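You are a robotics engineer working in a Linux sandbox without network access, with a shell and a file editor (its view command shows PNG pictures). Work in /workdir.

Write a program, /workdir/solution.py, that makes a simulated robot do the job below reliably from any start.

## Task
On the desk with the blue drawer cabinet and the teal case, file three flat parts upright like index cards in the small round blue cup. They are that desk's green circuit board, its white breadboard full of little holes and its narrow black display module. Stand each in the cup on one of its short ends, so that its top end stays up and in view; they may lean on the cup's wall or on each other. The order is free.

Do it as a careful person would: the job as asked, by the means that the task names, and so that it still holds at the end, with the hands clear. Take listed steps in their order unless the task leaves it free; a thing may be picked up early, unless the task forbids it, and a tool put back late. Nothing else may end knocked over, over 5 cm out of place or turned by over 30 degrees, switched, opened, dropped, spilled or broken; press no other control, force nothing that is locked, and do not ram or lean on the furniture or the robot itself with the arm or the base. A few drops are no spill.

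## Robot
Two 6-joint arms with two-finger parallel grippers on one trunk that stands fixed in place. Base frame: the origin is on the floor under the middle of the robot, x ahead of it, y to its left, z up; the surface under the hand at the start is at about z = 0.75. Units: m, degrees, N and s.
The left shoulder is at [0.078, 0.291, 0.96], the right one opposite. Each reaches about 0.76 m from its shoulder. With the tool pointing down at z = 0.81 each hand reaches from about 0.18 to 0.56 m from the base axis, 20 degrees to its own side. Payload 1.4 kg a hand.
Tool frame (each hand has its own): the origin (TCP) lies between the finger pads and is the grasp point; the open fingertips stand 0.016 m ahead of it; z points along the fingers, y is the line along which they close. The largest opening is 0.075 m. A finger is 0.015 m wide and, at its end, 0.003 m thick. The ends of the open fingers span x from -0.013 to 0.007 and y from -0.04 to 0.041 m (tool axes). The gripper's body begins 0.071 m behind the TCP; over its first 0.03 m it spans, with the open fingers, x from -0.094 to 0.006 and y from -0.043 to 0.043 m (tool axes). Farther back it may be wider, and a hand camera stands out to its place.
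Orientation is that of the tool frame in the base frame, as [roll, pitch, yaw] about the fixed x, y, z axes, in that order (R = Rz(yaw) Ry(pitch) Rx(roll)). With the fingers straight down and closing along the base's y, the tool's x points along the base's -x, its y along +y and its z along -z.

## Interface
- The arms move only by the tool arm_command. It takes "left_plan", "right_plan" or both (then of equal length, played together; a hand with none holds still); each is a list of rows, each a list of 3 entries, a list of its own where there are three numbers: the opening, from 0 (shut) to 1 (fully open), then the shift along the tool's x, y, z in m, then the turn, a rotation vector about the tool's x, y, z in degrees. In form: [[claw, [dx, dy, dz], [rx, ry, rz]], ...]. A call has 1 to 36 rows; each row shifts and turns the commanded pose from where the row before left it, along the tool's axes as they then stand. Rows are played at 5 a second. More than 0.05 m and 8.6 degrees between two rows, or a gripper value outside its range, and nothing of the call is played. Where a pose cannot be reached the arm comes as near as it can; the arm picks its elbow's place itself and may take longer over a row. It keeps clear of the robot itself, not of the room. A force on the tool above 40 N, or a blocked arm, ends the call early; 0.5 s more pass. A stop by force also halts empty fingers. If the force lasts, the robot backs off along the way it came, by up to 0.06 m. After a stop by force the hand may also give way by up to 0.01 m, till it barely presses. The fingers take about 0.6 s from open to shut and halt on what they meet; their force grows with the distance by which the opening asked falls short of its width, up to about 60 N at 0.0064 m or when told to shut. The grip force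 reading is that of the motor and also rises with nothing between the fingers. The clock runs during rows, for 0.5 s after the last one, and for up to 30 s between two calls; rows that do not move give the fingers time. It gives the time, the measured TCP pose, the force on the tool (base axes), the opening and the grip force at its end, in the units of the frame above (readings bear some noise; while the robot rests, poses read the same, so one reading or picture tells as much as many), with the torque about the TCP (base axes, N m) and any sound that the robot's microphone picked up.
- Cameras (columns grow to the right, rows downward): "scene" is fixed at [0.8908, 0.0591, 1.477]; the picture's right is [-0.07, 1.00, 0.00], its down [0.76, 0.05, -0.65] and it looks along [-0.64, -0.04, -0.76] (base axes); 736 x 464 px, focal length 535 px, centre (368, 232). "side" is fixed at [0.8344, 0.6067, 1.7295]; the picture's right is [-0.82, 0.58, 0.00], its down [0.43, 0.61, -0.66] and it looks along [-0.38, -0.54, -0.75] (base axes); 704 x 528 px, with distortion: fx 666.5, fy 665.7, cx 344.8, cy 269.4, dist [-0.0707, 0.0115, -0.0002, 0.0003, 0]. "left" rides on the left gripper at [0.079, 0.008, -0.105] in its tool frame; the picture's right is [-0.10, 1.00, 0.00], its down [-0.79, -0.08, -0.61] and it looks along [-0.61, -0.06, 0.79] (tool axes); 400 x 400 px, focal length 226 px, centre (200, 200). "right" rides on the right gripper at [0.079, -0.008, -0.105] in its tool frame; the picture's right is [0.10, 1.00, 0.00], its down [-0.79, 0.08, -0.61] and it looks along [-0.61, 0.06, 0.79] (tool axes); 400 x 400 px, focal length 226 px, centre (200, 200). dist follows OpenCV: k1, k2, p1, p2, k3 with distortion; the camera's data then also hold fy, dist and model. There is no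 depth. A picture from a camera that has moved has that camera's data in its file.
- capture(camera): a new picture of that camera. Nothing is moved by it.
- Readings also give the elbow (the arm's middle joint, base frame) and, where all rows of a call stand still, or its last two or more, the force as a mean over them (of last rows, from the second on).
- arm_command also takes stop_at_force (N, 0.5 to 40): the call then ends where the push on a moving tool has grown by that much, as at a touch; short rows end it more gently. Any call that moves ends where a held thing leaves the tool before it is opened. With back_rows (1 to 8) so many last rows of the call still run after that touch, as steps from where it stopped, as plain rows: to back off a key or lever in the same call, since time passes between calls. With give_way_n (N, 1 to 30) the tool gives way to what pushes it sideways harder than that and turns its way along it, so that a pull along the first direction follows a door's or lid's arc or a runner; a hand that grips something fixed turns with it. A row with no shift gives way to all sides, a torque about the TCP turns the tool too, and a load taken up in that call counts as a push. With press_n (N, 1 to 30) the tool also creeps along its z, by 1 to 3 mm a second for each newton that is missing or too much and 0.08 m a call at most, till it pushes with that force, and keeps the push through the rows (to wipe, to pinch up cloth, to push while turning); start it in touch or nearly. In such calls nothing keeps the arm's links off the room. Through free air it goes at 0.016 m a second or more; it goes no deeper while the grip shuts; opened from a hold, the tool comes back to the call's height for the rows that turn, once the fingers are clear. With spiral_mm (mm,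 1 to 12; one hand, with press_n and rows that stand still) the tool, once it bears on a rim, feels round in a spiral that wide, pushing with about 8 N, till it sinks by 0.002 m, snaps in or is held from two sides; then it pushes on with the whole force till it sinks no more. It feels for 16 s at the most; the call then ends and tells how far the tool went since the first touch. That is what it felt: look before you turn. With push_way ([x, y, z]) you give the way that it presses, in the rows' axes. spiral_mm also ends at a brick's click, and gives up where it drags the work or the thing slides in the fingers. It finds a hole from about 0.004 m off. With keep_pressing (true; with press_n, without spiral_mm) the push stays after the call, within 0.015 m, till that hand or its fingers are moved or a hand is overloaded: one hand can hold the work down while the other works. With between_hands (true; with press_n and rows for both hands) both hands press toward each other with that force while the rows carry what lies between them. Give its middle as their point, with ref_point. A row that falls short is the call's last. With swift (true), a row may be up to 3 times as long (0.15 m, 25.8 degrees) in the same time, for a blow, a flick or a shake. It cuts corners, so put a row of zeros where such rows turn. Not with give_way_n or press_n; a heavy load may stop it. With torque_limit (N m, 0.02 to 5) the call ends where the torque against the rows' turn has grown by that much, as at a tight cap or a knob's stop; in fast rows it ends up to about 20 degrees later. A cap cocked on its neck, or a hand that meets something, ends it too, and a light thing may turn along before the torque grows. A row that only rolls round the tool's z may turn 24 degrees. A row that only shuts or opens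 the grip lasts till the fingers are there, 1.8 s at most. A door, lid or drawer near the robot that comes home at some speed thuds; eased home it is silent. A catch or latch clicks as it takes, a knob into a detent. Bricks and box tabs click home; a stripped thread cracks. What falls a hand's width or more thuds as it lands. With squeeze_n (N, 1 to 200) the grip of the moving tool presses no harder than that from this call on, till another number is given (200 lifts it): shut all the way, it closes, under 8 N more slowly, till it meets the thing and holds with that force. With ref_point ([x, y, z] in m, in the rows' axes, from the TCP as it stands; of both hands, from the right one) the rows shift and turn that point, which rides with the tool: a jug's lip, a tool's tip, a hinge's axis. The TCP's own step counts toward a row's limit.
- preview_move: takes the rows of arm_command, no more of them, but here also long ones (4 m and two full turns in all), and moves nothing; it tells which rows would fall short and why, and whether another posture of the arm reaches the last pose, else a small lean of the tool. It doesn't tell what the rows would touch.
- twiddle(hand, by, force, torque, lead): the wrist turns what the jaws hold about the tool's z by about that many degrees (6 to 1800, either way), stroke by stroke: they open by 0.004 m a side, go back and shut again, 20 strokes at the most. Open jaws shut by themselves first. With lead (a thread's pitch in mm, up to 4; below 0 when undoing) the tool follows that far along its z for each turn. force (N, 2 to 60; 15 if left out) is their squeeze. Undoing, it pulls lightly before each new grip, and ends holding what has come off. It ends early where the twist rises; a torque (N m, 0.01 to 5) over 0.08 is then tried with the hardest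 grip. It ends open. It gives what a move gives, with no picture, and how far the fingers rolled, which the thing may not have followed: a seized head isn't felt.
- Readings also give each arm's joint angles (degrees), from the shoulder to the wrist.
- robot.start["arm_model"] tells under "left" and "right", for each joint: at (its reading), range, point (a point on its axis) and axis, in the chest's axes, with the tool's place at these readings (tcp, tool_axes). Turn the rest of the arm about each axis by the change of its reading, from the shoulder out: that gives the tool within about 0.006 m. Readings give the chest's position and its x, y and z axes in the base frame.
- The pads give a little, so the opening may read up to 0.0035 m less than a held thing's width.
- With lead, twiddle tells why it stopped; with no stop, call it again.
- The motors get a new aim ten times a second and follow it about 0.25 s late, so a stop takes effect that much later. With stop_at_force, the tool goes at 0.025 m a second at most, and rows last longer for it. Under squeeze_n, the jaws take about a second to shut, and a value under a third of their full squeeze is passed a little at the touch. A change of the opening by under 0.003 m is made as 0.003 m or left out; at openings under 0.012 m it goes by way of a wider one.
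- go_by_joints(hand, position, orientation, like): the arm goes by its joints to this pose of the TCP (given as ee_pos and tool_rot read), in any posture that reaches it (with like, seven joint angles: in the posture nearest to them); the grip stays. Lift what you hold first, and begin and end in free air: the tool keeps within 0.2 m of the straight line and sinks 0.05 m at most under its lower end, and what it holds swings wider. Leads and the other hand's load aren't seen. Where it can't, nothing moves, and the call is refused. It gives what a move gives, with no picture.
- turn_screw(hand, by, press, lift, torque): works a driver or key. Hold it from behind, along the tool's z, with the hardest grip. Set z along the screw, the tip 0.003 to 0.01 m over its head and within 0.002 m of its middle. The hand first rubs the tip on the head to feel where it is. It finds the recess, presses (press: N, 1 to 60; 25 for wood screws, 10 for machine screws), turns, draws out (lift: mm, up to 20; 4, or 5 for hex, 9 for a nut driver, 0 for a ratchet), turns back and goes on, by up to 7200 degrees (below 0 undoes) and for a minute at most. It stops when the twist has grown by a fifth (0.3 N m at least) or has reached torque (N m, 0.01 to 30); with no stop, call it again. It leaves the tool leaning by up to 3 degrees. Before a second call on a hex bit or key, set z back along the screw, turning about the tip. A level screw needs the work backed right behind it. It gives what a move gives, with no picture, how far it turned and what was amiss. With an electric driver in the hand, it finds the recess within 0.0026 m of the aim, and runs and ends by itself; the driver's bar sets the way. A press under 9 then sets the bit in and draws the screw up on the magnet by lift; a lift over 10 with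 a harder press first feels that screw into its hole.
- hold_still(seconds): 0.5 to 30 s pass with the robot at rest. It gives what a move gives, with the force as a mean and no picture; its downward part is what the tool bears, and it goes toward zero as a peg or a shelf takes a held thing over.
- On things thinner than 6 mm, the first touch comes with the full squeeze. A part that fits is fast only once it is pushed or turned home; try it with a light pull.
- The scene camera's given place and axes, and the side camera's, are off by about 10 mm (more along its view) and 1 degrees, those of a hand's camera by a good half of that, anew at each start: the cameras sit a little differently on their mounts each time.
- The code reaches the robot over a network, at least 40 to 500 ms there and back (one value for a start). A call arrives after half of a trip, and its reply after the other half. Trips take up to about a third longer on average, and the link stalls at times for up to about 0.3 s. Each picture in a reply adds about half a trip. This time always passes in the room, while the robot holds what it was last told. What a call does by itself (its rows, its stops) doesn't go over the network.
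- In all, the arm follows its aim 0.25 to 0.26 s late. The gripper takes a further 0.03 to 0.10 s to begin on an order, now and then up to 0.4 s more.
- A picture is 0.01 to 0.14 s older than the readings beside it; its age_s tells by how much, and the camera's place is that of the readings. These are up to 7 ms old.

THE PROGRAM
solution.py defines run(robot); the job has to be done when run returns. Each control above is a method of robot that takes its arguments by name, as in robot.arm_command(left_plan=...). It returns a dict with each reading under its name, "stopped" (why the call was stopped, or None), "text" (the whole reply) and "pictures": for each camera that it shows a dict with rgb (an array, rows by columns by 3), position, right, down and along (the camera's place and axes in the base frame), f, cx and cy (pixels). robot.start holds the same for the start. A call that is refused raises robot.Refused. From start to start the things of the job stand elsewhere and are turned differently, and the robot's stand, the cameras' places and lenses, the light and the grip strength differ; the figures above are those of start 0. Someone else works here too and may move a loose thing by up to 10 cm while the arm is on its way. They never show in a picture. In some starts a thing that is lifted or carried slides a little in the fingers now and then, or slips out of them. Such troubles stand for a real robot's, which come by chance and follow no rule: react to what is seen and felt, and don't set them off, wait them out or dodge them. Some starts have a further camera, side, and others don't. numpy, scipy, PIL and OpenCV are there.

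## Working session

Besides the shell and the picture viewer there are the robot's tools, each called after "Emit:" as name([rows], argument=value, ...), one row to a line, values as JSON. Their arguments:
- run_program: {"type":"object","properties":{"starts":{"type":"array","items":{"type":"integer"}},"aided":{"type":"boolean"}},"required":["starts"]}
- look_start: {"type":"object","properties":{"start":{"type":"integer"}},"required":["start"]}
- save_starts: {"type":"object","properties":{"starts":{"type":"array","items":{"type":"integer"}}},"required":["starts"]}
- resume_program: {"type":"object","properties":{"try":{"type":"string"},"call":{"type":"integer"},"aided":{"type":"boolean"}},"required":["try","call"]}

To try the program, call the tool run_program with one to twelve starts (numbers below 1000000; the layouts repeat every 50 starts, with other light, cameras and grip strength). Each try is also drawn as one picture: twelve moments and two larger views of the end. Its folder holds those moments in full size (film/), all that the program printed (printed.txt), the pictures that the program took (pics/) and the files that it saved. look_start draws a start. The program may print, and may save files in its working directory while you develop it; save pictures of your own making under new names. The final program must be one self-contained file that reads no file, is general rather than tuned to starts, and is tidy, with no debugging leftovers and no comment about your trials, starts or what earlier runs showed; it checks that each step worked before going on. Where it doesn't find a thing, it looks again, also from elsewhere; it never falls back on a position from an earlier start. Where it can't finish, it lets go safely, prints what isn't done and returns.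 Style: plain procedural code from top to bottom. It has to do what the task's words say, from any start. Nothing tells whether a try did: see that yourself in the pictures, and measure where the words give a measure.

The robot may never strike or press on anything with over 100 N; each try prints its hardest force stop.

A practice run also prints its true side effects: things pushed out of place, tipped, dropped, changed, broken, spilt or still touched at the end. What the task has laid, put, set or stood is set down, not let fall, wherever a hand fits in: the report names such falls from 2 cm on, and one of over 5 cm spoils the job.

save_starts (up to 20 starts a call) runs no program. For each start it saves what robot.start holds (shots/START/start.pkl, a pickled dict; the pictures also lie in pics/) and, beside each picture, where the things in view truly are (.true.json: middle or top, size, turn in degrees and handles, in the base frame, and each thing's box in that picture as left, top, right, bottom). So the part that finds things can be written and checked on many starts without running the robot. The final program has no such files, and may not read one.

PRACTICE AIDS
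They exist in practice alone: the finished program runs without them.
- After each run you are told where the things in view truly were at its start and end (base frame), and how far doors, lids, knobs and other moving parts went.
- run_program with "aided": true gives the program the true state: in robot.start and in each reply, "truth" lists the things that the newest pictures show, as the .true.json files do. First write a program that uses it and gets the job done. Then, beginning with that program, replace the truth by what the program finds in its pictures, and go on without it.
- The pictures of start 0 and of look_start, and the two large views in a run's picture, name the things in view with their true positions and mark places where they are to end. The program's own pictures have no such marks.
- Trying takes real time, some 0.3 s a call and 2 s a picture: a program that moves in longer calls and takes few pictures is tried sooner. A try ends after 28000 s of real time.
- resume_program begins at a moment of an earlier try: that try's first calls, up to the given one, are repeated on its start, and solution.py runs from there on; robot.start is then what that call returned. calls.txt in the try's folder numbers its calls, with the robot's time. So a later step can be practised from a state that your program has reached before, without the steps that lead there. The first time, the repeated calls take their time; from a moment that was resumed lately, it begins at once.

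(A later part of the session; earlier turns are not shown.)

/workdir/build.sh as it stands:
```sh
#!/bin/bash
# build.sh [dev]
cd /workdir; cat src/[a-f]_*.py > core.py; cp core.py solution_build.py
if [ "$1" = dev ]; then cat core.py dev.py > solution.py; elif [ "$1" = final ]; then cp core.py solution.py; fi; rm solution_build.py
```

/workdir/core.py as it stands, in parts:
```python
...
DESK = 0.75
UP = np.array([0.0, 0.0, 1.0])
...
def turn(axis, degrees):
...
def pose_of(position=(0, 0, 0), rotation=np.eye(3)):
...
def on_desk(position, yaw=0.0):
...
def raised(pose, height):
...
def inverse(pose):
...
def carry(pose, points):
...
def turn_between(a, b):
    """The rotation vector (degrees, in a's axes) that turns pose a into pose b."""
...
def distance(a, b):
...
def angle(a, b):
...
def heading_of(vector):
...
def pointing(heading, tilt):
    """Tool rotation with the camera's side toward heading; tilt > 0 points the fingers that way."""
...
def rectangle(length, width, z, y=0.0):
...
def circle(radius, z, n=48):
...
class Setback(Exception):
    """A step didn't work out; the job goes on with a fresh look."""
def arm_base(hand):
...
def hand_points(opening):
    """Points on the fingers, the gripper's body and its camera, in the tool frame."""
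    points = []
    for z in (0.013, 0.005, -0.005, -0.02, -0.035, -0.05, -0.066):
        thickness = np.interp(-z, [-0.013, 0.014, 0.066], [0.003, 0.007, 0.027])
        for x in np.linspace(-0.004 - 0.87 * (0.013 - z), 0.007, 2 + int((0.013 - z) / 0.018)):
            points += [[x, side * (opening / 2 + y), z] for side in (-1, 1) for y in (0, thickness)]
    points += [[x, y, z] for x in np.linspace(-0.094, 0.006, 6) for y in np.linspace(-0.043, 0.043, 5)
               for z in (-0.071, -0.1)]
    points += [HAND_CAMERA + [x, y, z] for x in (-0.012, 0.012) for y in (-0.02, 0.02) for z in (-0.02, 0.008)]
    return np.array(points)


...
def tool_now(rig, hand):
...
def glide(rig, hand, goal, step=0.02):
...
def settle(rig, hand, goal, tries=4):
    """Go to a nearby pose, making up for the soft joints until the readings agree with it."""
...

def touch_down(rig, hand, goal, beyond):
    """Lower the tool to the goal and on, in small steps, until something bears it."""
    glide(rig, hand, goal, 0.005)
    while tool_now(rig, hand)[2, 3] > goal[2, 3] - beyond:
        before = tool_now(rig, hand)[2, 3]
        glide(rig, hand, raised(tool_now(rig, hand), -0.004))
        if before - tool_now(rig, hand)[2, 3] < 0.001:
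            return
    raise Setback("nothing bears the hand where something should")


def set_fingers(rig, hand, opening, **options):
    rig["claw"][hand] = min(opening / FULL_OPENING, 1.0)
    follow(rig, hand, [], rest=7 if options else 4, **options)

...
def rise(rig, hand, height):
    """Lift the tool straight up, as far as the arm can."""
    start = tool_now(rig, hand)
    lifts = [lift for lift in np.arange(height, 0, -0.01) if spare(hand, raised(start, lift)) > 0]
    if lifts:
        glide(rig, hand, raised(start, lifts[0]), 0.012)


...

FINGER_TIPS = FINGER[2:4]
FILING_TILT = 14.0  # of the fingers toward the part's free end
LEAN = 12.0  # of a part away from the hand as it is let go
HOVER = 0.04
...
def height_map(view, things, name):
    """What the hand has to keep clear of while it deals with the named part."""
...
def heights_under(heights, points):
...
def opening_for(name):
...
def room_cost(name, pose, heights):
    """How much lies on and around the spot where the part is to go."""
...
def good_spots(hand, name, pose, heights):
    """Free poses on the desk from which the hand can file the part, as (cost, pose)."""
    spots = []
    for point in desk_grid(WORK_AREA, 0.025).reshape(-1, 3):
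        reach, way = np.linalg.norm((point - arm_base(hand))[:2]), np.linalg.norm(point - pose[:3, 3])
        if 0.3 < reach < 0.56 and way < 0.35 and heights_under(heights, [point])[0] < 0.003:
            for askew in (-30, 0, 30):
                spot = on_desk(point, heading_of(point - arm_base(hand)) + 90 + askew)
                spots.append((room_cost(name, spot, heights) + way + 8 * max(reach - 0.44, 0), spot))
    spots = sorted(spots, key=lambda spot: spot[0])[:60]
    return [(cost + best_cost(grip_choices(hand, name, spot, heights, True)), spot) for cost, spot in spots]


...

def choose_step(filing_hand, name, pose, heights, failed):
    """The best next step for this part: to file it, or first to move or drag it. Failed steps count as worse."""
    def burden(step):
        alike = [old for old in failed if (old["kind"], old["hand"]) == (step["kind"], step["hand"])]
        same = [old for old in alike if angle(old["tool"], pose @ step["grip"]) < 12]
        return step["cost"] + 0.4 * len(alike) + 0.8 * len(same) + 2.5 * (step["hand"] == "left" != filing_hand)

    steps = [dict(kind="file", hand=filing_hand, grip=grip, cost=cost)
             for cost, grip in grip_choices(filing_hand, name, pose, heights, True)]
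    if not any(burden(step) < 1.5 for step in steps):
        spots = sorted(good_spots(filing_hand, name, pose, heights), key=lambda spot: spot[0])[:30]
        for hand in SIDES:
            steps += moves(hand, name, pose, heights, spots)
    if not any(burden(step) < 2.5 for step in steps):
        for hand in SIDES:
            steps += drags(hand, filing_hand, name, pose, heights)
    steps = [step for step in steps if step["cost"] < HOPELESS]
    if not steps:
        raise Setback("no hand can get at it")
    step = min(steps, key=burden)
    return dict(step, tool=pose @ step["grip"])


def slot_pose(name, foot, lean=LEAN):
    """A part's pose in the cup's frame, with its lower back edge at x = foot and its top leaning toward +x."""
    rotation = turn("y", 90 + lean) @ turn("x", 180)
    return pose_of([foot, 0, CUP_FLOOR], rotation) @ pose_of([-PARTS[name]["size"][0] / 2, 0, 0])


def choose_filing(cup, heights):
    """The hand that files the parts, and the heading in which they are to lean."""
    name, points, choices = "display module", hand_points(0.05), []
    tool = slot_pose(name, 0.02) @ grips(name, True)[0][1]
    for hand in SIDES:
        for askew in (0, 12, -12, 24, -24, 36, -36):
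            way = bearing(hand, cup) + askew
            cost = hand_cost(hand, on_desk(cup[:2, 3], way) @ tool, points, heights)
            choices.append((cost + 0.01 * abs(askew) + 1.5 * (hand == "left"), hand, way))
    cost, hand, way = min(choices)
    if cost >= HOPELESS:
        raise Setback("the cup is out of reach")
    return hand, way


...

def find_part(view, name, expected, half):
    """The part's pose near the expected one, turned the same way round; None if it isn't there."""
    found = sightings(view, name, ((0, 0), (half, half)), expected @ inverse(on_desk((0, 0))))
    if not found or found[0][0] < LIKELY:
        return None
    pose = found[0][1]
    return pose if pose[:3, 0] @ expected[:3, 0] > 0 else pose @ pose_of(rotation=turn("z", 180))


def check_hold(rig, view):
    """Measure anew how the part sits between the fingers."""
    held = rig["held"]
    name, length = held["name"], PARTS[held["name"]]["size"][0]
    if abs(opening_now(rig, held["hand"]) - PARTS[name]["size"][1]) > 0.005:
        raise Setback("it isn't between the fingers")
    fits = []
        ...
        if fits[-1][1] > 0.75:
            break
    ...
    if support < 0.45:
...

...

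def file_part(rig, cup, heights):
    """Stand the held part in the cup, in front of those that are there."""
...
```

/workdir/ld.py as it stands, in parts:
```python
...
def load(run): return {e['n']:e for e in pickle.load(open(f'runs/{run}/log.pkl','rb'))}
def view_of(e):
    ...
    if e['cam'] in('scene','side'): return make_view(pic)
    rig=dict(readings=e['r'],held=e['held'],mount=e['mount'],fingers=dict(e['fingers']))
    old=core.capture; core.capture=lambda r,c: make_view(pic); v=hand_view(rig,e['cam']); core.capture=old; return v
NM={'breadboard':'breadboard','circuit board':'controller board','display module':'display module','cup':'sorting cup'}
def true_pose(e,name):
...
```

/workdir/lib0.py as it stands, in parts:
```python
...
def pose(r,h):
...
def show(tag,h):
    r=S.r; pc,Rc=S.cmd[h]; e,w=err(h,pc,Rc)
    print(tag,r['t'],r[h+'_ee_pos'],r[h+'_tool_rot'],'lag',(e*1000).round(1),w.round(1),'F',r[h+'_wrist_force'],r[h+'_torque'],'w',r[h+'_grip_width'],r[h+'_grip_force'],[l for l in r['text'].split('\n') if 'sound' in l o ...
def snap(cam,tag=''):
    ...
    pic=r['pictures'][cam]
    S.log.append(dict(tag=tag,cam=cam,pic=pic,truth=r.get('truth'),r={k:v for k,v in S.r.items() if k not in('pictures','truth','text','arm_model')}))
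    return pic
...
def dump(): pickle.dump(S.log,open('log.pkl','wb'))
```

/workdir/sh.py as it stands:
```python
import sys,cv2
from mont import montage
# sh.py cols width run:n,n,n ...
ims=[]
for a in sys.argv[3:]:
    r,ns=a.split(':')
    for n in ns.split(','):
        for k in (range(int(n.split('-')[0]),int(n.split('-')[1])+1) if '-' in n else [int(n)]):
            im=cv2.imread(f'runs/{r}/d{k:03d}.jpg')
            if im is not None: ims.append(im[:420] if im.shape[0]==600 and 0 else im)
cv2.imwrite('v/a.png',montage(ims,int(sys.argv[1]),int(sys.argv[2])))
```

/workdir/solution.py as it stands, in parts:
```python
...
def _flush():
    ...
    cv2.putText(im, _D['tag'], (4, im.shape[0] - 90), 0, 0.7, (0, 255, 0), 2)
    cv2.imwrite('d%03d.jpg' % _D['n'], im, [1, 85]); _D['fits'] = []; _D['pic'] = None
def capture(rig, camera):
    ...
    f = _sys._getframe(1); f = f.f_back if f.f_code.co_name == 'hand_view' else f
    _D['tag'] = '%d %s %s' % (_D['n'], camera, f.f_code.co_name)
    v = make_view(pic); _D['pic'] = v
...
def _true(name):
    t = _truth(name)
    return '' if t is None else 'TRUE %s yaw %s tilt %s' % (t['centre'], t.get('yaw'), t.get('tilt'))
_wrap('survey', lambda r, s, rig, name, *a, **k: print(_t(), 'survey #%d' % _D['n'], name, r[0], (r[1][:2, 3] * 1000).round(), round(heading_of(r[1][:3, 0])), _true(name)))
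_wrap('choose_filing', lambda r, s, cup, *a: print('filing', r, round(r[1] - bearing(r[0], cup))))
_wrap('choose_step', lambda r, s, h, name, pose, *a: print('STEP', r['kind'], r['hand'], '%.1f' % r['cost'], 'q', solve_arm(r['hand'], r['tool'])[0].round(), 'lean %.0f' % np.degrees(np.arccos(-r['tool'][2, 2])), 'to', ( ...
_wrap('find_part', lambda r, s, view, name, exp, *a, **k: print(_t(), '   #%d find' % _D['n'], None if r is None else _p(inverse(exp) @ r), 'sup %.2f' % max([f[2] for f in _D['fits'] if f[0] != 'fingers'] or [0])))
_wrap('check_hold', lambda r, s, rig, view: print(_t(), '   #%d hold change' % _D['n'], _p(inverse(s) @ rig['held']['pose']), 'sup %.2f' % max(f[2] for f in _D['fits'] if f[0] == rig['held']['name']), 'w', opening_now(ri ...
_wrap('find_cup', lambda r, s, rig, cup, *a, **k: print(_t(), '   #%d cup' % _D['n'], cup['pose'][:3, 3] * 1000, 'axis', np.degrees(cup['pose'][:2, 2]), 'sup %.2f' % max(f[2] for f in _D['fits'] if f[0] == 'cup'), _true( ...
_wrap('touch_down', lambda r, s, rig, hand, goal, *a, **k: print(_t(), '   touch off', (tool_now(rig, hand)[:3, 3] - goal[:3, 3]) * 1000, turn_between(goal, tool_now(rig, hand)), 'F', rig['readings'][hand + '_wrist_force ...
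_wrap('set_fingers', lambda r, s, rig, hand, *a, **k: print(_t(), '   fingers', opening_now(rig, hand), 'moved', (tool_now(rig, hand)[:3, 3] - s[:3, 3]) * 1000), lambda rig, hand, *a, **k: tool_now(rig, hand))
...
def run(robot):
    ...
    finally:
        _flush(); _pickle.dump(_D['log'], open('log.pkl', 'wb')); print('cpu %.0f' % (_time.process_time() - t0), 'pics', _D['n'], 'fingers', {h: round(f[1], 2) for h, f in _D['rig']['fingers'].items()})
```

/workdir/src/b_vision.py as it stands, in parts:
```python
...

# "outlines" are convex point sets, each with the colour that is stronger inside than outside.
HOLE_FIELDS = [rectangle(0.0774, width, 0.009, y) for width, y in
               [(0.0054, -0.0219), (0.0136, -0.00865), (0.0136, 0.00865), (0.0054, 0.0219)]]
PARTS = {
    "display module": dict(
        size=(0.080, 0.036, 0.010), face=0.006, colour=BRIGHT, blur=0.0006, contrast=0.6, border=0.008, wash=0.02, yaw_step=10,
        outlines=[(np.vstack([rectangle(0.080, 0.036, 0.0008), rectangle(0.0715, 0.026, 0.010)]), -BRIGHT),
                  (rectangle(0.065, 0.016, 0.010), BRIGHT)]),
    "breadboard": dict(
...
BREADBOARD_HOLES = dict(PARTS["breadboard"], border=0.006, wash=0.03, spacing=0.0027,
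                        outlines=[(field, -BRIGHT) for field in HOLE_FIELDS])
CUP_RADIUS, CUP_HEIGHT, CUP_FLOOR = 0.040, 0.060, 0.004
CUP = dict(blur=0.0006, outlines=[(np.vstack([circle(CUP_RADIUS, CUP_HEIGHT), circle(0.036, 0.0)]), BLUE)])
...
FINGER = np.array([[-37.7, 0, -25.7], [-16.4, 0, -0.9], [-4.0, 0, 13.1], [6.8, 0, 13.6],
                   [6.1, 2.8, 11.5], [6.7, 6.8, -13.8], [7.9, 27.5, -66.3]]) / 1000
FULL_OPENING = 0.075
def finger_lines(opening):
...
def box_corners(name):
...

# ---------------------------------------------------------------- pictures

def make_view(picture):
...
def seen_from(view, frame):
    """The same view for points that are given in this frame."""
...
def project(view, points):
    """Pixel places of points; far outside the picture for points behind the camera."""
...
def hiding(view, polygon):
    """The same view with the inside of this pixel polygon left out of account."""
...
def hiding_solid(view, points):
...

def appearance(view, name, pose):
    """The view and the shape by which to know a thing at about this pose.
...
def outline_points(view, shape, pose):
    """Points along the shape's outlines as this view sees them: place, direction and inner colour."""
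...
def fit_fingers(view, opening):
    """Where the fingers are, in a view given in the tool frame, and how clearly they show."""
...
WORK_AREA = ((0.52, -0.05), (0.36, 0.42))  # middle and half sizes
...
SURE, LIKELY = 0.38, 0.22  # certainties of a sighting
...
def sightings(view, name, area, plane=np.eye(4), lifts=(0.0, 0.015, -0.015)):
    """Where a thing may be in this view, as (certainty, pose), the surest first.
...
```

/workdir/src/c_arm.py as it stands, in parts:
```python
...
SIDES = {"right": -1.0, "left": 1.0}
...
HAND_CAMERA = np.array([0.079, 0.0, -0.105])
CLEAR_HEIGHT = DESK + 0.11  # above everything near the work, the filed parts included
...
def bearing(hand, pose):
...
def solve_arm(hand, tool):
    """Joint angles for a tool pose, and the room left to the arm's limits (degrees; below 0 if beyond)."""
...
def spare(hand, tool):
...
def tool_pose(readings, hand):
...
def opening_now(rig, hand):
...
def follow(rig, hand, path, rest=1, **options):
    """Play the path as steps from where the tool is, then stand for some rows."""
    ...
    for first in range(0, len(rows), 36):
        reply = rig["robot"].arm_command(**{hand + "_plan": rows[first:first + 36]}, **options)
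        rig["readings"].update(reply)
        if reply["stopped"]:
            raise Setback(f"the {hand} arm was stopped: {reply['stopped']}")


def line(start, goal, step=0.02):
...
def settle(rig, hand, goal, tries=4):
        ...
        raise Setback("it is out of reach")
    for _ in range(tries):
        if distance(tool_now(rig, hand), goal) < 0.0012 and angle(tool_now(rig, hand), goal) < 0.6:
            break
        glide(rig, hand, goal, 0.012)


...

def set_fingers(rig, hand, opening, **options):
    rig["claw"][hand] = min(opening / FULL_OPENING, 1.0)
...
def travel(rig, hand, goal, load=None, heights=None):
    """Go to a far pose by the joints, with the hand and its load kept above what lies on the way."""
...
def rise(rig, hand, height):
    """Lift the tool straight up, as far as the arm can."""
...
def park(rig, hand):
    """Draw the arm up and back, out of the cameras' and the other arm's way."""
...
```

```bash
cd /workdir && python - <<'E'
import re
def sub(f,a,b):
    s=open(f).read(); assert s.count(a)==1,(f,a,s.count(a)); open(f,'w').write(s.replace(a,b))
sub('src/b_vision.py','''rectangle(0.0774, width, 0.009, y) for width, y in
               [(0.0054, -0.0219), (0.0136, -0.00865), (0.0136, 0.00865), (0.0054, 0.0219)]]''','''rectangle(0.0768, width, 0.009, y) for width, y in
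               [(0.005, -0.0219), (0.013, -0.0086), (0.013, 0.0086), (0.005, 0.0219)]]''')
sub('src/c_arm.py','''def touch_down(rig, hand, goal, beyond):
    """Lower the tool to the goal and on, in small steps, until something bears it."""
    glide(rig, hand, goal, 0.005)
    while tool_now(rig, hand)[2, 3] > goal[2, 3] - beyond:
        before = tool_now(rig, hand)[2, 3]
        glide(rig, hand, raised(tool_now(rig, hand), -0.004))
        if before - tool_now(rig, hand)[2, 3] < 0.001:
            return
    raise Setback("nothing bears the hand where something should")
''','''def touch_down(rig, hand, goal, beyond):
    """Lower the tool to the goal and on, in small steps, until something bears it. Gives its height over the goal."""
    glide(rig, hand, raised(goal, 0.005), 0.005)
    height, stalls = tool_now(rig, hand)[2, 3] - goal[2, 3], 0
    for _ in range(20):
        glide(rig, hand, raised(goal, height - 0.004))
        before, height = height, tool_now(rig, hand)[2, 3] - goal[2, 3]
        stalls = stalls + 1 if before - height < 0.001 else 0
        if stalls > (height > 0.002):
            return height
        if height < -beyond:
            break
    raise Setback("nothing bears the hand where something should")
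''')
sub('src/c_arm.py','''    if lifts:
        glide(rig, hand, raised(start, lifts[0]), 0.012)
''','''    if lifts:
        settle(rig, hand, raised(start, lifts[0]), tries=2)
''')
sub('src/d_plan.py','FINGER_TIPS = FINGER[2:4]','FINGER_TIPS = np.array([[-0.004, 0.0, 0.016], [0.007, 0.0, 0.0165]])')
sub('src/c_arm.py','for z in (0.013, 0.005,','for z in (0.016, 0.005,')
sub('src/c_arm.py','np.linspace(-0.004 - 0.87 * (0.013 - z), 0.007, 2 + int((0.013 - z) / 0.018))','np.linspace(-0.004 - 0.85 * (0.016 - z), 0.007, 2 + int((0.016 - z) / 0.018))')
sub('src/d_plan.py','''        if 0.3 < reach < 0.56 and way < 0.35 and heights_under(heights, [point])[0] < 0.003:
            for askew in (-30, 0, 30):
                spot = on_desk(point, heading_of(point - arm_base(hand)) + 90 + askew)
                spots.append((room_cost(name, spot, heights) + way + 8 * max(reach - 0.44, 0), spot))
''','''        if 0.3 < reach < 0.56 and way < 0.35 and heights_under(heights, [point])[0] < 0.003:
            for askew in (-30, 0, 30):
                spot = on_desk(point, heading_of(point - arm_base(hand)) + 90 + askew)
                if way > 0.03 or abs(spot[:3, 0] @ pose[:3, 1]) > 0.35:
                    spots.append((room_cost(name, spot, heights) + way + 8 * max(reach - 0.44, 0), spot))
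''')
sub('src/d_plan.py','''def choose_step(filing_hand, name, pose, heights, failed):
    """The best next step for this part: to file it, or first to move or drag it. Failed steps count as worse."""
    def burden(step):
        alike = [old for old in failed if (old["kind"], old["hand"]) == (step["kind"], step["hand"])]
        same = [old for old in alike if angle(old["tool"], pose @ step["grip"]) < 12]
        return step["cost"] + 0.4 * len(alike) + 0.8 * len(same) + 2.5 * (step["hand"] == "left" != filing_hand)
''','''def choose_step(filing_hand, name, pose, heights, tried):
    """The best next step for this part: to file it, or first to move or drag it. Steps tried before count as worse."""
    def burden(step):
        tool = pose @ step["grip"]
        repeats = sum(old["kind"] == step["kind"] and distance(old["tool"], tool) < 0.02 and angle(old["tool"], tool) < 12
                      for old in tried)
        return step["cost"] + 0.9 * repeats + 2.5 * (step["hand"] == "left" != filing_hand)
''')
sub('src/d_plan.py','''def slot_pose(name, foot, lean=LEAN):
    """A part's pose in the cup's frame, with its lower back edge at x = foot and its top leaning toward +x."""
    rotation = turn("y", 90 + lean) @ turn("x", 180)
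    return pose_of([foot, 0, CUP_FLOOR], rotation) @ pose_of([-PARTS[name]["size"][0] / 2, 0, 0])
''','''def slot_pose(name, filed):
    """The part's place in the cup's frame: leaning toward +x, just short of the wall and of the filed parts."""
    length, width, _ = PARTS[name]["size"]
    rotation = turn("y", 90 + LEAN) @ turn("x", 180)
    back = rotation @ -UP
    rim = [np.sqrt((CUP_RADIUS - 0.002) ** 2 - (width / 2) ** 2), 0, CUP_HEIGHT]
    behind = np.vstack([rim] + [carry(pose, box_corners(other)) for other, pose in filed.items()])
    foot = ((behind @ back).min() - 0.003 - CUP_FLOOR * back[2]) / back[0]
    return pose_of([foot, 0, CUP_FLOOR], rotation) @ pose_of([-length / 2, 0, 0])
''')
sub('src/d_plan.py','slot_pose(name, 0.02) @ grips','slot_pose(name, {}) @ grips')
E
./build.sh; python - <<'E'
from core import *
np.set_printoptions(precision=1,suppress=True)
f={}
for n in PARTS:
    f[n]=slot_pose(n,f); print(n,(carry(f[n],box_corners(n))*1000)[[0,1,4,5]].tolist().__repr__()[:0],carry(f[n],box_corners(n))[[0,1,4,5]]*1000)
E
```

```text
display module  [[ 18.5 -18.    4. ]
 [ 35.1 -18.   82.3]
 [  8.7 -18.    6.1]
 [ 25.3 -18.   84.3]]
breadboard  [[  5.2 -27.2   4. ]
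 [ 22.5 -27.2  85.2]
 [ -3.6 -27.2   5.9]
 [ 13.7 -27.2  87.1]]
circuit board  [[ -7.1 -22.5   4. ]
 [  7.5 -22.5  72.5]
 [-16.8 -22.5   6.1]
 [ -2.3 -22.5  74.5]]
```

```bash
cd /workdir && python - <<'E'
def sub(f,a,b):
    s=open(f).read(); assert s.count(a)==1,(f,a,s.count(a)); open(f,'w').write(s.replace(a,b))
sub('src/c_arm.py','''    for _ in range(tries):
        if distance(tool_now(rig, hand), goal) < 0.0012 and angle(tool_now(rig, hand), goal) < 0.6:
            break
        glide(rig, hand, goal, 0.012)
''','''    misses = []
    for _ in range(tries):
        misses.append(distance(tool_now(rig, hand), goal))
        if misses[-1] < 0.0012 and angle(tool_now(rig, hand), goal) < 0.6:
            break
        if len(misses) > 2 and misses[-1] > max(0.007, 0.7 * misses[-2]):
            raise Setback("something is in the hand's way")
        glide(rig, hand, goal, 0.012)
''')
sub('src/c_arm.py','''        reply = rig["robot"].arm_command(**{hand + "_plan": rows[first:first + 36]}, **options)
        rig["readings"].update(reply)
''','''        try:
            reply = rig["robot"].arm_command(**{hand + "_plan": rows[first:first + 36]}, **options)
        except rig["robot"].Refused as refusal:
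            raise Setback(f"the {hand} arm refused a move: {refusal}") from refusal
        rig["readings"].update(reply)
''')
sub('src/b_vision.py','''def appearance(view''','''def hiding_cup_wall(view, cup):
    """The same view with the cup's near wall left out of account, for looking at what stands inside."""
    facing = cup @ pose_of(rotation=turn("z", heading_of(carry(inverse(cup), view["camera"][:3, 3])) - 90))
    wall = np.vstack([circle(CUP_RADIUS, CUP_HEIGHT)[:25], circle(CUP_RADIUS, -0.02)[24::-1]])
    return hiding(view, project(view, carry(facing, wall)))


def appearance(view''')
E
cat > src/e_job.py <<'E'
# ---------------------------------------------------------------- looking

def make_rig(robot):
    """Everything that the steps share: the robot, its last readings and what is known of its cameras."""
    start = robot.start
    rig = dict(robot=robot, readings=dict(start), claw=dict.fromkeys(SIDES, 1.0), held=None, doubts=[], last_seen={},
               fixed_cameras=[camera for camera in ("scene", "side") if camera in start["pictures"]],
               drift={}, mount={}, fingers={})
    for hand in SIDES:
        view = seen_from(make_view(start["pictures"][hand]), tool_pose(start, hand))
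        rig["mount"][hand] = view["camera"]
        fingers, clarity = fit_fingers(view, opening_now(rig, hand))
        rig["fingers"][hand] = (fingers, clarity) if clarity > 0.3 else (np.eye(4), 0.3)
    return rig


def capture(rig, camera):
    return make_view(rig["robot"].capture(camera=camera)["pictures"][camera])


def hand_view(rig, hand):
    """A hand camera's picture, with the camera placed by where it sees the fingers, and those masked."""
    view = capture(rig, hand)
    tool, opening = view["camera"] @ inverse(rig["mount"][hand]), opening_now(rig, hand)
    if rig["held"] is None and opening > 0.05 and rig["fingers"][hand][1] < 0.7:
        fit = fit_fingers(seen_from(view, tool), opening)
        rig["fingers"][hand] = max(rig["fingers"][hand], fit, key=lambda fit: fit[1])
    view["camera"] = tool @ inverse(rig["fingers"][hand][0]) @ rig["mount"][hand]
    one, other = [project(view, carry(tool, line)) for line in finger_lines(opening)]
    body = [[-50, other[0, 1]], [-50, 450], [450, 450], [450, one[-1, 1]]]
    return dict(hiding(view, np.vstack([other[::-1], body, one[::-1]])), tool=tool)


def aimed_at(point, rotation, standoff):
    """The tool pose with this rotation whose camera has the point in the clear part of its picture."""
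    return pose_of(point - rotation @ (HAND_CAMERA + turn("y", -15) @ [0, 0, standoff]), rotation)


def lookout(hand, pose, heading, standoff):
    """A tool pose that looks down at a place on the desk, leaning outward as far as the reach demands."""
    outward = turn("z", bearing(hand, pose))
    poses = [aimed_at(pose[:3, 3], outward @ turn("y", -lean) @ outward.T @ pointing(heading, 8), standoff)
             for lean in range(0, 56, 5)]
    return max(poses, key=lambda tool: min(spare(hand, tool), 2))


def search_views(rig):
    """Views of the desk, as (source, view): the fixed cameras first, then the hand cameras from several places."""
    for camera in rig["fixed_cameras"]:
        yield camera, capture(rig, camera)
    for hand, places in (("right", [(0.45, 0.0), (0.62, -0.05), (0.35, -0.12), (0.33, 0.08), (0.58, 0.1)]),
                         ("left", [(0.42, -0.03), (0.6, -0.08)])):
        rig["claw"][hand] = 1.0
        for place in map(on_desk, places):
            travel(rig, hand, lookout(hand, place, bearing(hand, place) + 180, 0.38))
            yield hand, hand_view(rig, hand)
        park(rig, hand)


def laid_flat(view, pose):
    """The pose moved along the camera's ray to the nominal desk, where the map is."""
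    eye = view["camera"][:3, 3]
    return on_desk(eye + (pose[:3, 3] - eye) * (DESK - eye[2]) / (pose[2, 3] - eye[2]), heading_of(pose[:3, 0]))


def survey(rig, name, others):
    """Find a thing and map its surroundings. Gives the camera used, the thing's pose and the height map."""
    for hand in SIDES:
        park(rig, hand)
    best = (LIKELY, None, None, None)
    for source, view in search_views(rig):
        view["camera"] = pose_of(rig["drift"].get(source, np.zeros(3))) @ view["camera"]
        for certainty, pose in sightings(view, name, WORK_AREA):
            pose = laid_flat(view, pose)
            certainty *= 0.7 ** sum(thing == name and distance(pose, old) < 0.04 for thing, old in rig["doubts"])
            best = max(best, (certainty, source, view, pose), key=lambda sighting: sighting[0])
        if best[0] > SURE:
            break
    for hand in SIDES:
        park(rig, hand)
    _, source, view, pose = best
    if view is None:
        raise Setback(f"the {name} is nowhere to be seen")
    things = {name: pose}
    for other in others:
        found = sightings(view, other, WORK_AREA, lifts=(0.0,))
        if found and found[0][0] > SURE:
            things[other] = laid_flat(view, found[0][1])
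    return source, pose, height_map(view, things, name)


def check_map(rig, hand, source, mapped, seen):
    """Bring the map into line with what a hand camera sees. A plan made far off the mark has to be made anew."""
    shift = (seen[:3, 3] - mapped[:3, 3]) * [1, 1, 0]
    turned = abs(heading_of((inverse(mapped) @ seen)[:3, 0])) > 15
    if np.linalg.norm(shift) < 0.07 and not turned:
        rig["drift"][source] = rig["drift"].get(source, 0) + shift
    seen_there_before = distance(seen, rig["last_seen"].get(hand, np.eye(4))) < 0.015
    rig["last_seen"][hand] = seen
    if turned or (np.linalg.norm(shift) > 0.025 and not seen_there_before):
        raise Setback("things lie elsewhere than on the map")


def find_part(view, name, expected, half, lifts=(0.0, 0.015, -0.015)):
    """The part near the expected pose and turned the same way round, as (certainty, pose)."""
    found = sightings(view, name, ((0, 0), (half, half)), expected @ inverse(on_desk((0, 0))), lifts)
    certainty, pose = found[0] if found else (0.0, expected)
    return certainty, pose if pose[:3, 0] @ expected[:3, 0] > 0 else pose @ pose_of(rotation=turn("z", 180))


def is_gripped(rig, hand, name):
    return abs(opening_now(rig, hand) - PARTS[name]["size"][1]) < 0.005


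def check_hold(rig, view):
    """Measure anew how the part sits between the fingers; it may have slid or swung about them."""
    held = rig["held"]
    name = held["name"]
    if not is_gripped(rig, held["hand"], name):
        raise Setback("it isn't between the fingers")
    tips = view["tool"] @ pose_of(FINGER_TIPS.mean(0))
    fits = []
    for swing in (0, -15, 15, -30, 30, -45):
        guess = tips @ pose_of(rotation=turn("y", swing)) @ inverse(tips) @ view["tool"] @ held["pose"]
        for start in (find_part(view, name, guess, 0.06, (0.0,))[1], guess):
            pose, support = fit_pose(*appearance(view, name, guess), guess, (0.01, 0.003, 0.005, 3, 8, 4), start)
            if np.abs(carry(inverse(pose), tips[:3, 3])[1:]).max() < 0.008:
                fits.append((support, pose))
        if any(support > 0.65 for support, _ in fits):
            break
    support, pose = max(fits, key=lambda fit: fit[0], default=(0.0, None))
    if support < 0.45:
        raise Setback("it doesn't sit in the fingers as it should")
    held["pose"] = inverse(view["tool"]) @ pose


def load_points(rig):
    return None if rig["held"] is None else carry(rig["held"]["pose"], box_corners(rig["held"]["name"]))


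def past_load(rig, view):
    """The view with the held part masked."""
    return view if rig["held"] is None else hiding_solid(view, carry(view["tool"], load_points(rig)))


def cup_views(rig, cup, heights=None):
    """Look at the cup from the filing side, from one place after another. Gives each view that shows it, and its pose."""
    hand, way = cup["hand"], cup["way"]
    for aside, back in ((28, 0.22), (-28, 0.22), (28, 0.3), (-28, 0.3)):
        eye = on_desk(cup["pose"][:2, 3], way) @ [-back, 0, 0.6 * back, 1]
        rotation = pointing(way + 180 + aside, -48)
        tool = pose_of(eye[:3] - rotation @ HAND_CAMERA, rotation)
        if spare(hand, tool) > 1:
            travel(rig, hand, tool, load_points(rig), heights)
            view = hand_view(rig, hand)
            found = sightings(past_load(rig, view), "cup", (cup["pose"][:2, 3], (0.15, 0.15)))
            if found and found[0][0] > LIKELY + 0.05:
                yield view, found[0][1] @ pose_of(rotation=turn("z", way - heading_of(found[0][1][:3, 0])))


def locate_cup(rig, cup):
    """Find the cup and settle by which hand and from which side it is to be filled."""
    source, mapped, heights = survey(rig, "cup", [name for name in PARTS if name not in cup["filed"]])
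    if not cup["filed"]:
        cup["hand"], cup["way"] = choose_filing(mapped, heights)
    cup["pose"] = mapped = on_desk(mapped[:2, 3], cup["way"])
    for _, cup["pose"] in cup_views(rig, cup):
        check_map(rig, cup["hand"], source, mapped, cup["pose"])
        cup["located"] = True
        return
    rig["doubts"].append(("cup", mapped))
    raise Setback("the cup isn't where it seemed to be")


def stands_in_cup(rig, cup, name, slot):
    """Whether the part's top end shows in the cup, about where it was put."""
    for view, pose in cup_views(rig, cup):
        cup["pose"] = pose
        view = hiding_cup_wall(view, pose)
        for lean in (2, 8, -4):
            guess = pose @ slot @ pose_of(rotation=turn("y", -lean))
            if fit_pose(view, PARTS[name], guess, (0.003, 0.005, 0.005, 6, 4, 4))[1] > 0.45:
                return True
    return False


# ---------------------------------------------------------------- handling a part

def reach_part(rig, name, step, source, mapped):
    """Bring the fingers over the part, guided by the hand camera. Gives the part's pose."""
    hand, grip = step["hand"], step["grip"]
    rig["claw"][hand] = 1.0
    for standoff in (0.28, 0.38):
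        travel(rig, hand, lookout(hand, mapped, heading_of(step["tool"][:3, 0]), standoff))
        certainty, part = find_part(hand_view(rig, hand), name, mapped, 0.6 * standoff)
        if certainty > LIKELY:
            break
    else:
        rig["doubts"].append((name, mapped))
        raise Setback("it isn't where it seemed to be")
    check_map(rig, hand, source, mapped, part)
    return pose_of(part[:3, 3], turn("z", heading_of(part[:3, 0])))


def come_down(rig, name, step, part):
    """Lower the fingers till they touch, looking and correcting on the way. Gives the part's pose."""
    hand, grip = step["hand"], step["grip"]
    rig["claw"][hand] = 0.0 if step["kind"] == "drag" else opening_for(name) / FULL_OPENING
    travel(rig, hand, raised(part @ grip, HOVER))
    for height in (HOVER, 0.018, 0.018, 0.018):
        settle(rig, hand, part @ raised(grip, height))
        view = hand_view(rig, hand)
        certainty, seen = find_part(view, name, part, 0.09)
        if certainty < LIKELY or distance(seen, part) > 0.025:
            raise Setback("it is no longer where it was")
        part, goal = seen, seen @ raised(grip, height)
        if height < HOVER and distance(view["tool"], goal) < 0.003 and angle(view["tool"], goal) < 1.5:
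            break
    touch_down(rig, hand, part @ grip, 0.02)
    return part


def pick_up(rig, name, step, part):
    hand = step["hand"]
    view = hand_view(rig, hand)
    certainty, part = find_part(view, name, part, 0.06)
    miss = (inverse(part) @ view["tool"] @ inverse(step["grip"]))[:3, 3]
    if certainty < LIKELY or abs(miss[0]) > 0.006 or abs(miss[1]) > 0.009 or miss[2] > 0.005:
        raise Setback("the fingers didn't come down beside it")
    set_fingers(rig, hand, 0.0, squeeze_n=40)
    if not is_gripped(rig, hand, name):
        raise Setback("the fingers didn't close on it")
    rig["held"] = dict(name=name, hand=hand, pose=inverse(step["grip"]) @ pose_of([-miss[0], 0, 0]), home=part)
    rise(rig, hand, 0.03)
    check_hold(rig, hand_view(rig, hand))


def let_go(rig, hand, name):
    glide(rig, hand, raised(tool_now(rig, hand), 0.004))
    set_fingers(rig, hand, PARTS[name]["size"][1] + 0.012)
    rig["held"] = None


def lay_down(rig, target, heights):
    """Carry the held part to a pose on the desk and set it down there."""
    held = rig["held"]
    hand = held["hand"]
    travel(rig, hand, raised(target @ inverse(held["pose"]), 0.03), load_points(rig), heights)
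    check_hold(rig, hand_view(rig, hand))
    goal = target @ inverse(held["pose"])
    settle(rig, hand, raised(goal, 0.022), tries=2)
    touch_down(rig, hand, raised(goal, 0.004), 0.035)
    let_go(rig, hand, held["name"])
    rise(rig, hand, HOVER)


def drag(rig, hand, shift):
    pressing = raised(tool_now(rig, hand), -0.008)
    follow(rig, hand, [pressing] + line(pressing, pose_of(shift) @ pressing, 0.008))
    rise(rig, hand, HOVER)


def file_part(rig, cup, heights):
    """Stand the held part in the cup, in front of those that are there."""
    held = rig["held"]
    name, hand = held["name"], held["hand"]
    if held["pose"][0, 0] < 0:
        held.update({key: held[key] @ pose_of(rotation=turn("z", 180)) for key in ("pose", "home")})
    view, seen = next(cup_views(rig, cup, heights), (None, None))
    if seen is None or distance(seen, cup["pose"]) > 0.03:
        cup["located"] = False
        raise Setback("the cup is no longer where it was")
    cup["pose"] = seen
    check_hold(rig, view)
    slot = slot_pose(name, cup["filed"])
    for back, up, leeway in ((0.055, 0.066, 0.012), (0, 0.064, 0.005), (0, 0.046, 0.005), (0, 0.028, 0.004), (0, 0.012, 0.0025)):
        place = pose_of([-back, 0, up]) @ slot
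        for _ in range(3):
            settle(rig, hand, cup["pose"] @ place @ inverse(held["pose"]))
            view = hand_view(rig, hand)
            if up > CUP_HEIGHT:
                check_hold(rig, view)
            seen, support = fit_pose(past_load(rig, view), CUP, cup["pose"], (0.006, 0.006, 0.004, 1, 1, 0.01),
                                     reaches=(0.012, 0.008, 0.004, 0.002, 0.001))
            if support > 0.3:
                cup["pose"] = seen
            elif back or up < CUP_HEIGHT:
                cup["located"] = False
                raise Setback("the cup was lost from view")
            if distance(view["tool"], cup["pose"] @ place @ inverse(held["pose"])) < leeway:
                break
    if touch_down(rig, hand, cup["pose"] @ slot @ inverse(held["pose"]), 0.02) > 0.008:
        raise Setback("it doesn't go down to the cup's floor")
    let_go(rig, hand, name)
    glide(rig, hand, raised(tool_now(rig, hand), 0.025), 0.008)
    glide(rig, hand, raised(tool_now(rig, hand) @ pose_of([0, 0, -0.05]), 0.01), 0.012)
    if not stands_in_cup(rig, cup, name, slot):
        raise Setback("it isn't to be seen in the cup")
    cup["filed"][name] = slot


def recover(rig):
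    """After a setback: lay down what is still held, and draw the hands up."""
    held = rig["held"]
    if held is not None and is_gripped(rig, held["hand"], held["name"]):
        rise(rig, held["hand"], 0.08)
        lay_down(rig, held["home"], None)
    rig["held"] = None
    for hand in SIDES:
        if tool_now(rig, hand)[2, 3] < CLEAR_HEIGHT:
            set_fingers(rig, hand, opening_now(rig, hand) + 0.012)
            rise(rig, hand, HOVER)


# ---------------------------------------------------------------- the job

def advance(rig, cup, name, tried):
    """Take the next step with this part: drag it nearer, move it to a better spot, or file it."""
    others = ["cup"] + [other for other in PARTS if other != name and other not in cup["filed"]]
    source, mapped, heights = survey(rig, name, others)
    step = choose_step(cup["hand"], name, mapped, heights, tried)
    part = reach_part(rig, name, step, source, mapped)
    tried.append(step)
    part = come_down(rig, name, step, part)
    if step["kind"] == "drag":
        drag(rig, step["hand"], step["target"][:3, 3] - mapped[:3, 3])
        return
    pick_up(rig, name, step, part)
    if step["kind"] == "move":
        lay_down(rig, pose_of(part[:3, 3] - mapped[:3, 3]) @ step["target"], heights)
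    else:
        file_part(rig, cup, heights)


def run(robot):
    rig = make_rig(robot)
    cup = dict(located=False, filed={})
    for name in PARTS:
        tried = []
        for _ in range(7):
            try:
                recover(rig)
                if not cup["located"]:
                    locate_cup(rig, cup)
                advance(rig, cup, name, tried)
            except Setback as setback:
                print(f"{name}: {setback}")
            if name in cup["filed"]:
                break
    recover(rig)
    for hand in SIDES:
        park(rig, hand)
    print("not filed:", [name for name in PARTS if name not in cup["filed"]])
E
cat > dev.py <<'E'


# ================================================================ development hooks
import pickle as _pickle, time as _time, traceback as _tb, sys as _sys, builtins as _bi
np.set_printoptions(precision=1, suppress=True, linewidth=190)
_D = dict(n=0, rig=None, truth=None, log=[], fits=[], pic=None, tag='', out=[], steps='')
def _log(*a):
    _D['out'].append(' '.join(str(x) for x in a))
    open('log.txt', 'w').write('\n'.join(_D['out']) + '\n')
def print(*a):
    _log('!!', _t(), '#%d' % _D['n'], *a); _bi.print('#%d' % _D['n'], *[str(x)[:110] for x in a])
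_NAMES = {'breadboard': 'breadboard', 'circuit board': 'controller board', 'display module': 'display module', 'cup': 'sorting cup'}
def _t(): return '[%5.1f]' % _D['rig']['readings']['t'] if _D['rig'] else '[]'
def _truth(name):
    c = [t for t in _D['truth'] or [] if t['name'].replace('spare', 'sorting') == _NAMES[name] and not (name == 'circuit board' and t['centre'][1] < -0.305)]
    return c[0] if c else None
def _p(T): return '%s%s' % (T[:3, 3] * 1000, turn_between(np.eye(4), T))
def _flush():
    v = _D['pic']
    if v is None: return
    im = np.ascontiguousarray((255 * (v['rgb'][:, :, ::-1] / 255) ** 0.75).astype(np.uint8))
    k = 1.5 if im.shape[0] == 400 else 1.0
    im = cv2.resize(im, None, fx=k, fy=k, interpolation=cv2.INTER_CUBIC)
    best = {}
    for key, px, sup in _D['fits']:
        if sup >= best.get(key, (0, -1))[1]: best[key] = (px, sup)
    for j, (key, (px, sup)) in enumerate(best.items()):
        for q in px:
            if np.abs(q).max() < 2000: cv2.circle(im, tuple(int(round(x)) for x in (q + 0.5) * k - 0.5), 1, (0, 255, 255) if key != 'fingers' else (255, 0, 255), -1)
        cv2.putText(im, '%s %.2f' % (key, sup), (4, im.shape[0] - 8 - 20 * j), 0, 0.6, (0, 255, 255), 1)
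    cv2.putText(im, _D['tag'], (4, im.shape[0] - 90), 0, 0.7, (0, 255, 0), 2)
    cv2.imwrite('d%03d.jpg' % _D['n'], im, [1, 85]); _D['fits'] = []; _D['pic'] = None
def capture(rig, camera):
    _flush(); _D['rig'] = rig; _D['n'] += 1
    r = rig['robot'].capture(camera=camera); pic = r['pictures'][camera]
    if r.get('truth'): _D['truth'] = r['truth']
    f = _sys._getframe(1); f = f.f_back if f.f_code.co_name == 'hand_view' else f
    _D['tag'] = '%d %s %s' % (_D['n'], camera, f.f_code.co_name)
    v = make_view(pic); _D['pic'] = v
    _D['log'].append(dict(n=_D['n'], tag=_D['tag'], cam=camera, pic=dict(pic, rgb=cv2.imencode('.png', pic['rgb'])[1]), truth=r.get('truth'), held=rig['held'] and dict(rig['held']), mount=rig['mount'], fingers=dict(rig['fingers']), calls=[],
                          r={k: x for k, x in rig['readings'].items() if k not in ('pictures', 'truth', 'text', 'arm_model')}))
    return v
def _note(*a):
    if _D['log']: _D['log'][-1]['calls'].append(a)
_fit = fit_pose
def fit_pose(view, shape, guess, *a, **k):
    pose, sup = _fit(view, shape, guess, *a, **k)
    key = 'cup' if shape is CUP else 'breadboard' if shape is BREADBOARD_HOLES else ([n for n, s in PARTS.items() if s['outlines'] is shape.get('outlines')] or ['fingers' if 'outlines' not in shape else 'other'])[0]
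    if _D['pic'] is not None: _D['fits'].append((key, project(view, carry(pose, outline_points(view, shape, pose)[0])), sup))
    who = _sys._getframe(1).f_code.co_name
    if who in ('file_part', 'stands_in_cup', 'lower_into_cup'):
        _log(_t(), '   #%d %s fit %s %.2f change %s' % (_D['n'], who, key, sup, _p(inverse(guess) @ pose))); _note('fit', key, guess, pose, sup)
    return pose, sup
def _wrap(name, after=None, before=None):
    f = globals()[name]
    def g(*a, **k):
        s = before(*a, **k) if before else None
        r = f(*a, **k)
        if after: after(r, s, *a, **k)
        return r
    globals()[name] = g
def _true(name):
    t = _truth(name)
    return '' if t is None else 'TRUE %s yaw %s tilt %s' % (t['centre'], t.get('yaw'), t.get('tilt'))
_wrap('survey', lambda r, s, rig, name, *a, **k: _log(_t(), 'survey #%d' % _D['n'], name, r[0], (r[1][:2, 3] * 1000).round(), round(heading_of(r[1][:3, 0])), _true(name)))
_wrap('choose_filing', lambda r, s, cup, *a: _log('filing', r, round(r[1] - bearing(r[0], cup))))
def _step(r, s, h, name, pose, *a):
    _D['steps'] += ' %s:%s%s' % (name[0], r['kind'][0], '' if r['hand'] == 'right' else 'L')
    _log('STEP', r['kind'], r['hand'], '%.1f' % r['cost'], 'q', solve_arm(r['hand'], r['tool'])[0].round(), 'lean %.0f' % np.degrees(np.arccos(-r['tool'][2, 2])), 'to', (r['target'][:2, 3] * 1000).round() if 'target' in r else '')
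_wrap('choose_step', _step)
def _find(r, s, view, name, exp, *a, **k):
    if _sys._getframe(2).f_code.co_name != 'check_hold':
        _log(_t(), '   #%d find %.2f' % (_D['n'], r[0]), _p(inverse(exp) @ r[1]), 'sup %.2f' % max([f[2] for f in _D['fits'] if f[0] != 'fingers'] or [0])); _note('find', name, exp, r)
_wrap('find_part', _find)
def _hold(r, s, rig, view):
    h = rig['held']; tip = carry(inverse(h['pose']), FINGER_TIPS[1]) * 1000
    _log(_t(), '   #%d hold change' % _D['n'], _p(inverse(s) @ h['pose']), 'sup %.2f' % max(f[2] for f in _D['fits'] if f[0] == h['name']), 'w', opening_now(rig, h['hand']), 'tip', tip)
_wrap('check_hold', _hold, lambda rig, view: rig['held']['pose'])
_cv = cup_views
def cup_views(rig, cup, *a, **k):
    for v, p in _cv(rig, cup, *a, **k):
        _log(_t(), '   #%d cup' % _D['n'], p[:3, 3] * 1000, 'axis', np.degrees(p[:2, 2]), 'sup %.2f' % max(f[2] for f in _D['fits'] if f[0] == 'cup'), _true('cup')); _note('cup', p)
        yield v, p
_wrap('touch_down', lambda r, s, rig, hand, goal, *a, **k: _log(_t(), '   touch off', (tool_now(rig, hand)[:3, 3] - goal[:3, 3]) * 1000, turn_between(goal, tool_now(rig, hand)), 'F', rig['readings'][hand + '_wrist_force']))
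_wrap('set_fingers', lambda r, s, rig, hand, *a, **k: _log(_t(), '   fingers', opening_now(rig, hand), 'moved', (tool_now(rig, hand)[:3, 3] - s[:3, 3]) * 1000), lambda rig, hand, *a, **k: tool_now(rig, hand))
def _after_follow(r, s, rig, hand, *a, **k):
    for l in rig['readings'].get('text', '').split('\n'):
        if any(w in l for w in ('sound', 'heard', 'short', 'reach', 'thud')): _log(_t(), '   TEXT', l[:160])
_wrap('follow', _after_follow)
_wrap('file_part', lambda r, s, *a, **k: _log(_t(), 'FILED', *[n + ' ' + _true(n) for n in PARTS if _truth(n) and _truth(n).get('tilt', 0) > 30]))
_run = run
def run(robot):
    t0 = _time.process_time()
    try: _run(robot)
    except Exception: _log(_tb.format_exc()); _bi.print(_tb.format_exc()[-600:])
    finally:
        _flush(); _pickle.dump(_D['log'], open('log.pkl', 'wb'))
        if _D['rig']: print(_D['steps'], 'cpu %.0f' % (_time.process_time() - t0), {h: round(f[1], 2) for h, f in _D['rig']['fingers'].items()})
E
./build.sh dev; OMP_NUM_THREADS=1 python - <<'E'
from ld import *
import time
for run,ns in (('006_start0',(14,15,21,22,23,37,38,39,40,64,70,71,87,88,89,95,97,98)),('006_start18',(13,14,20,21,22))):
    L=load(run)
    for n in ns:
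        e=L[n]; v=view_of(e); rig=dict(readings=e['r'],held=dict(e['held'])); t=time.time()
        try: check_hold(rig,v); d=inverse(e['held']['pose'])@rig['held']['pose']; print(n,e['held']['name'],d[:3,3]*1000,turn_between(np.eye(4),d),'tip',carry(inverse(rig['held']['pose']),FINGER_TIPS[1])*1000,'%.1fs'%(time.time()-t))
        except Setback as s: print(n,s)
L=load('006_start0')
for n in (30,33,34,35,36,43,46,49,52,55,58):
    e=L[n]; v=view_of(e); P=true_pose(e,'breadboard'); c,p=find_part(v,'breadboard',P,0.09); print(n,'%.2f'%c,(inverse(P)@p)[:3,3]*1000,turn_between(P,p))
E
```

```text
14 display module [ 1.9  0.1 -2.6] [-1.   2.7 -0.1] tip [-14.3  -0.2  -0.5] 0.2s
15 display module [-3.1 -0.   0.3] [-0.2 -0.8  0. ] tip [-11.2  -0.1  -0.7] 0.2s
21 display module [ 1.3  0.6 -3.7] [ 0.7 -2.1  1.3] tip [-27.9   0.1   4.1] 0.2s
22 display module [ 0.1 -0.1 -0.7] [-0.2 -0.  -0. ] tip [-28.    0.2   4.8] 0.2s
23 display module [-0.3  0.2  1.7] [ 0.9  1.2 -0.4] tip [-27.8  -0.2   2.5] 0.2s
37 breadboard [ 1.4  0.8 -2.9] [-2.   0.1  1.8] tip [-24.2  -0.1   2.2] 0.3s
38 breadboard [ 0.3 -0.  -0.2] [-1.7 -0.7  0.1] tip [-24.2  -0.1   2.5] 0.3s
39 breadboard [ 4.9 -0.1 -0.4] [-0.2 -5.2 -0. ] tip [-24.2  -0.1   2.1] 0.3s
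40 breadboard [-0.4 -0.  -0.2] [-0.1 -3.7 -0.1] tip [-24.2  -0.1   2.1] 0.3s
64 circuit board [-1.6 -0.5 -1.2] [-0.7  1.4  1.2] tip [ 8.6  0.3 -1.2] 0.1s
70 circuit board [ 0.2  0.7 -3.8] [-0.3 -1.3 -1.4] tip [21.6 -0.2  1.9] 0.1s
71 circuit board [ 0.2  0.3 -1. ] [-0.1  0.8  0.2] tip [21.4 -0.5  3.1] 0.1s
87 circuit board [-0.7  0.7 -2.3] [ 1.  -3.8 -0.2] tip [19.8 -0.6  0.4] 0.7s
88 circuit board [ 0.5 -0.  -4.2] [-0.5  7.1 -0.4] tip [18.5 -0.4  7.6] 0.7s
89 circuit board [-0.9 -1.  -6.9] [  0.2 -15.8   1. ] tip [23.   0.3  8.7] 0.2s
95 circuit board [-0.1 -0.7 -4.3] [ 0.1  1.7 -1.4] tip [-22.7   0.1   3. ] 0.1s
97 circuit board [0.2 0.2 0.2] [ 0.8 -0.4 -0.3] tip [-22.6   0.2   4.6] 0.1s
98 circuit board [ 0.4 -0.3  1. ] [-0.2  3.2  0.8] tip [-23.2   0.8   2.4] 0.2s
13 display module [ 0.2  0.1 -4.1] [ 1.2 -0.2 -0.5] tip [-1.5 -0.1  1.2] 0.1s
14 display module [-0.1  0.1 -0. ] [-0.3 -0.3  0.2] tip [-1.3 -0.2  1.3] 0.1s
20 display module [ 2.2  1.7 -4.4] [ 1.1 -1.5  2.6] tip [-26.   -0.5   4.4] 0.2s
21 display module [-0.1 -0.   0.4] [-0.2  1.1 -0.1] tip [-26.   -0.5   3.5] 0.2s
22 display module [0.  0.2 0.4] [ 0.6  1.2 -0.3] tip [-26.   -0.8   2.5] 0.2s
30 0.71 [-3.3  3.9  3.6] [2.2 0.5 0.7]
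33 0.84 [-0.4 -1.2  1.3] [ 0.7 -0.9  0.8]
34 0.72 [-2.4 -0.7  1.1] [ 0.4 -0.5  1.1]
35 0.73 [-2.5 -0.6  1.1] [ 0.4 -0.3  1.1]
36 0.75 [-2.4 -0.4  0.3] [ 0.6 -0.4  1.1]
43 0.72 [-3.7  3.8  3.5] [1.8 0.7 1.6]
46 0.71 [-5.2  4.1  3.3] [1.3 1.1 1.7]
49 0.71 [-4.8  4.1  3.4] [1.6 1.  1.7]
52 0.68 [-4.8  4.3  3.6] [1.7 0.8 1.7]
55 0.71 [-3.8  3.8  3.8] [1.7 1.1 1.6]
58 0.69 [-4.6  4.   3.7] [2.  0.8 1.7]
```

```bash
cd /workdir && python sh.py 4 480 006_start0:82,84,86-89,70,71
```

```text
(no output)
```

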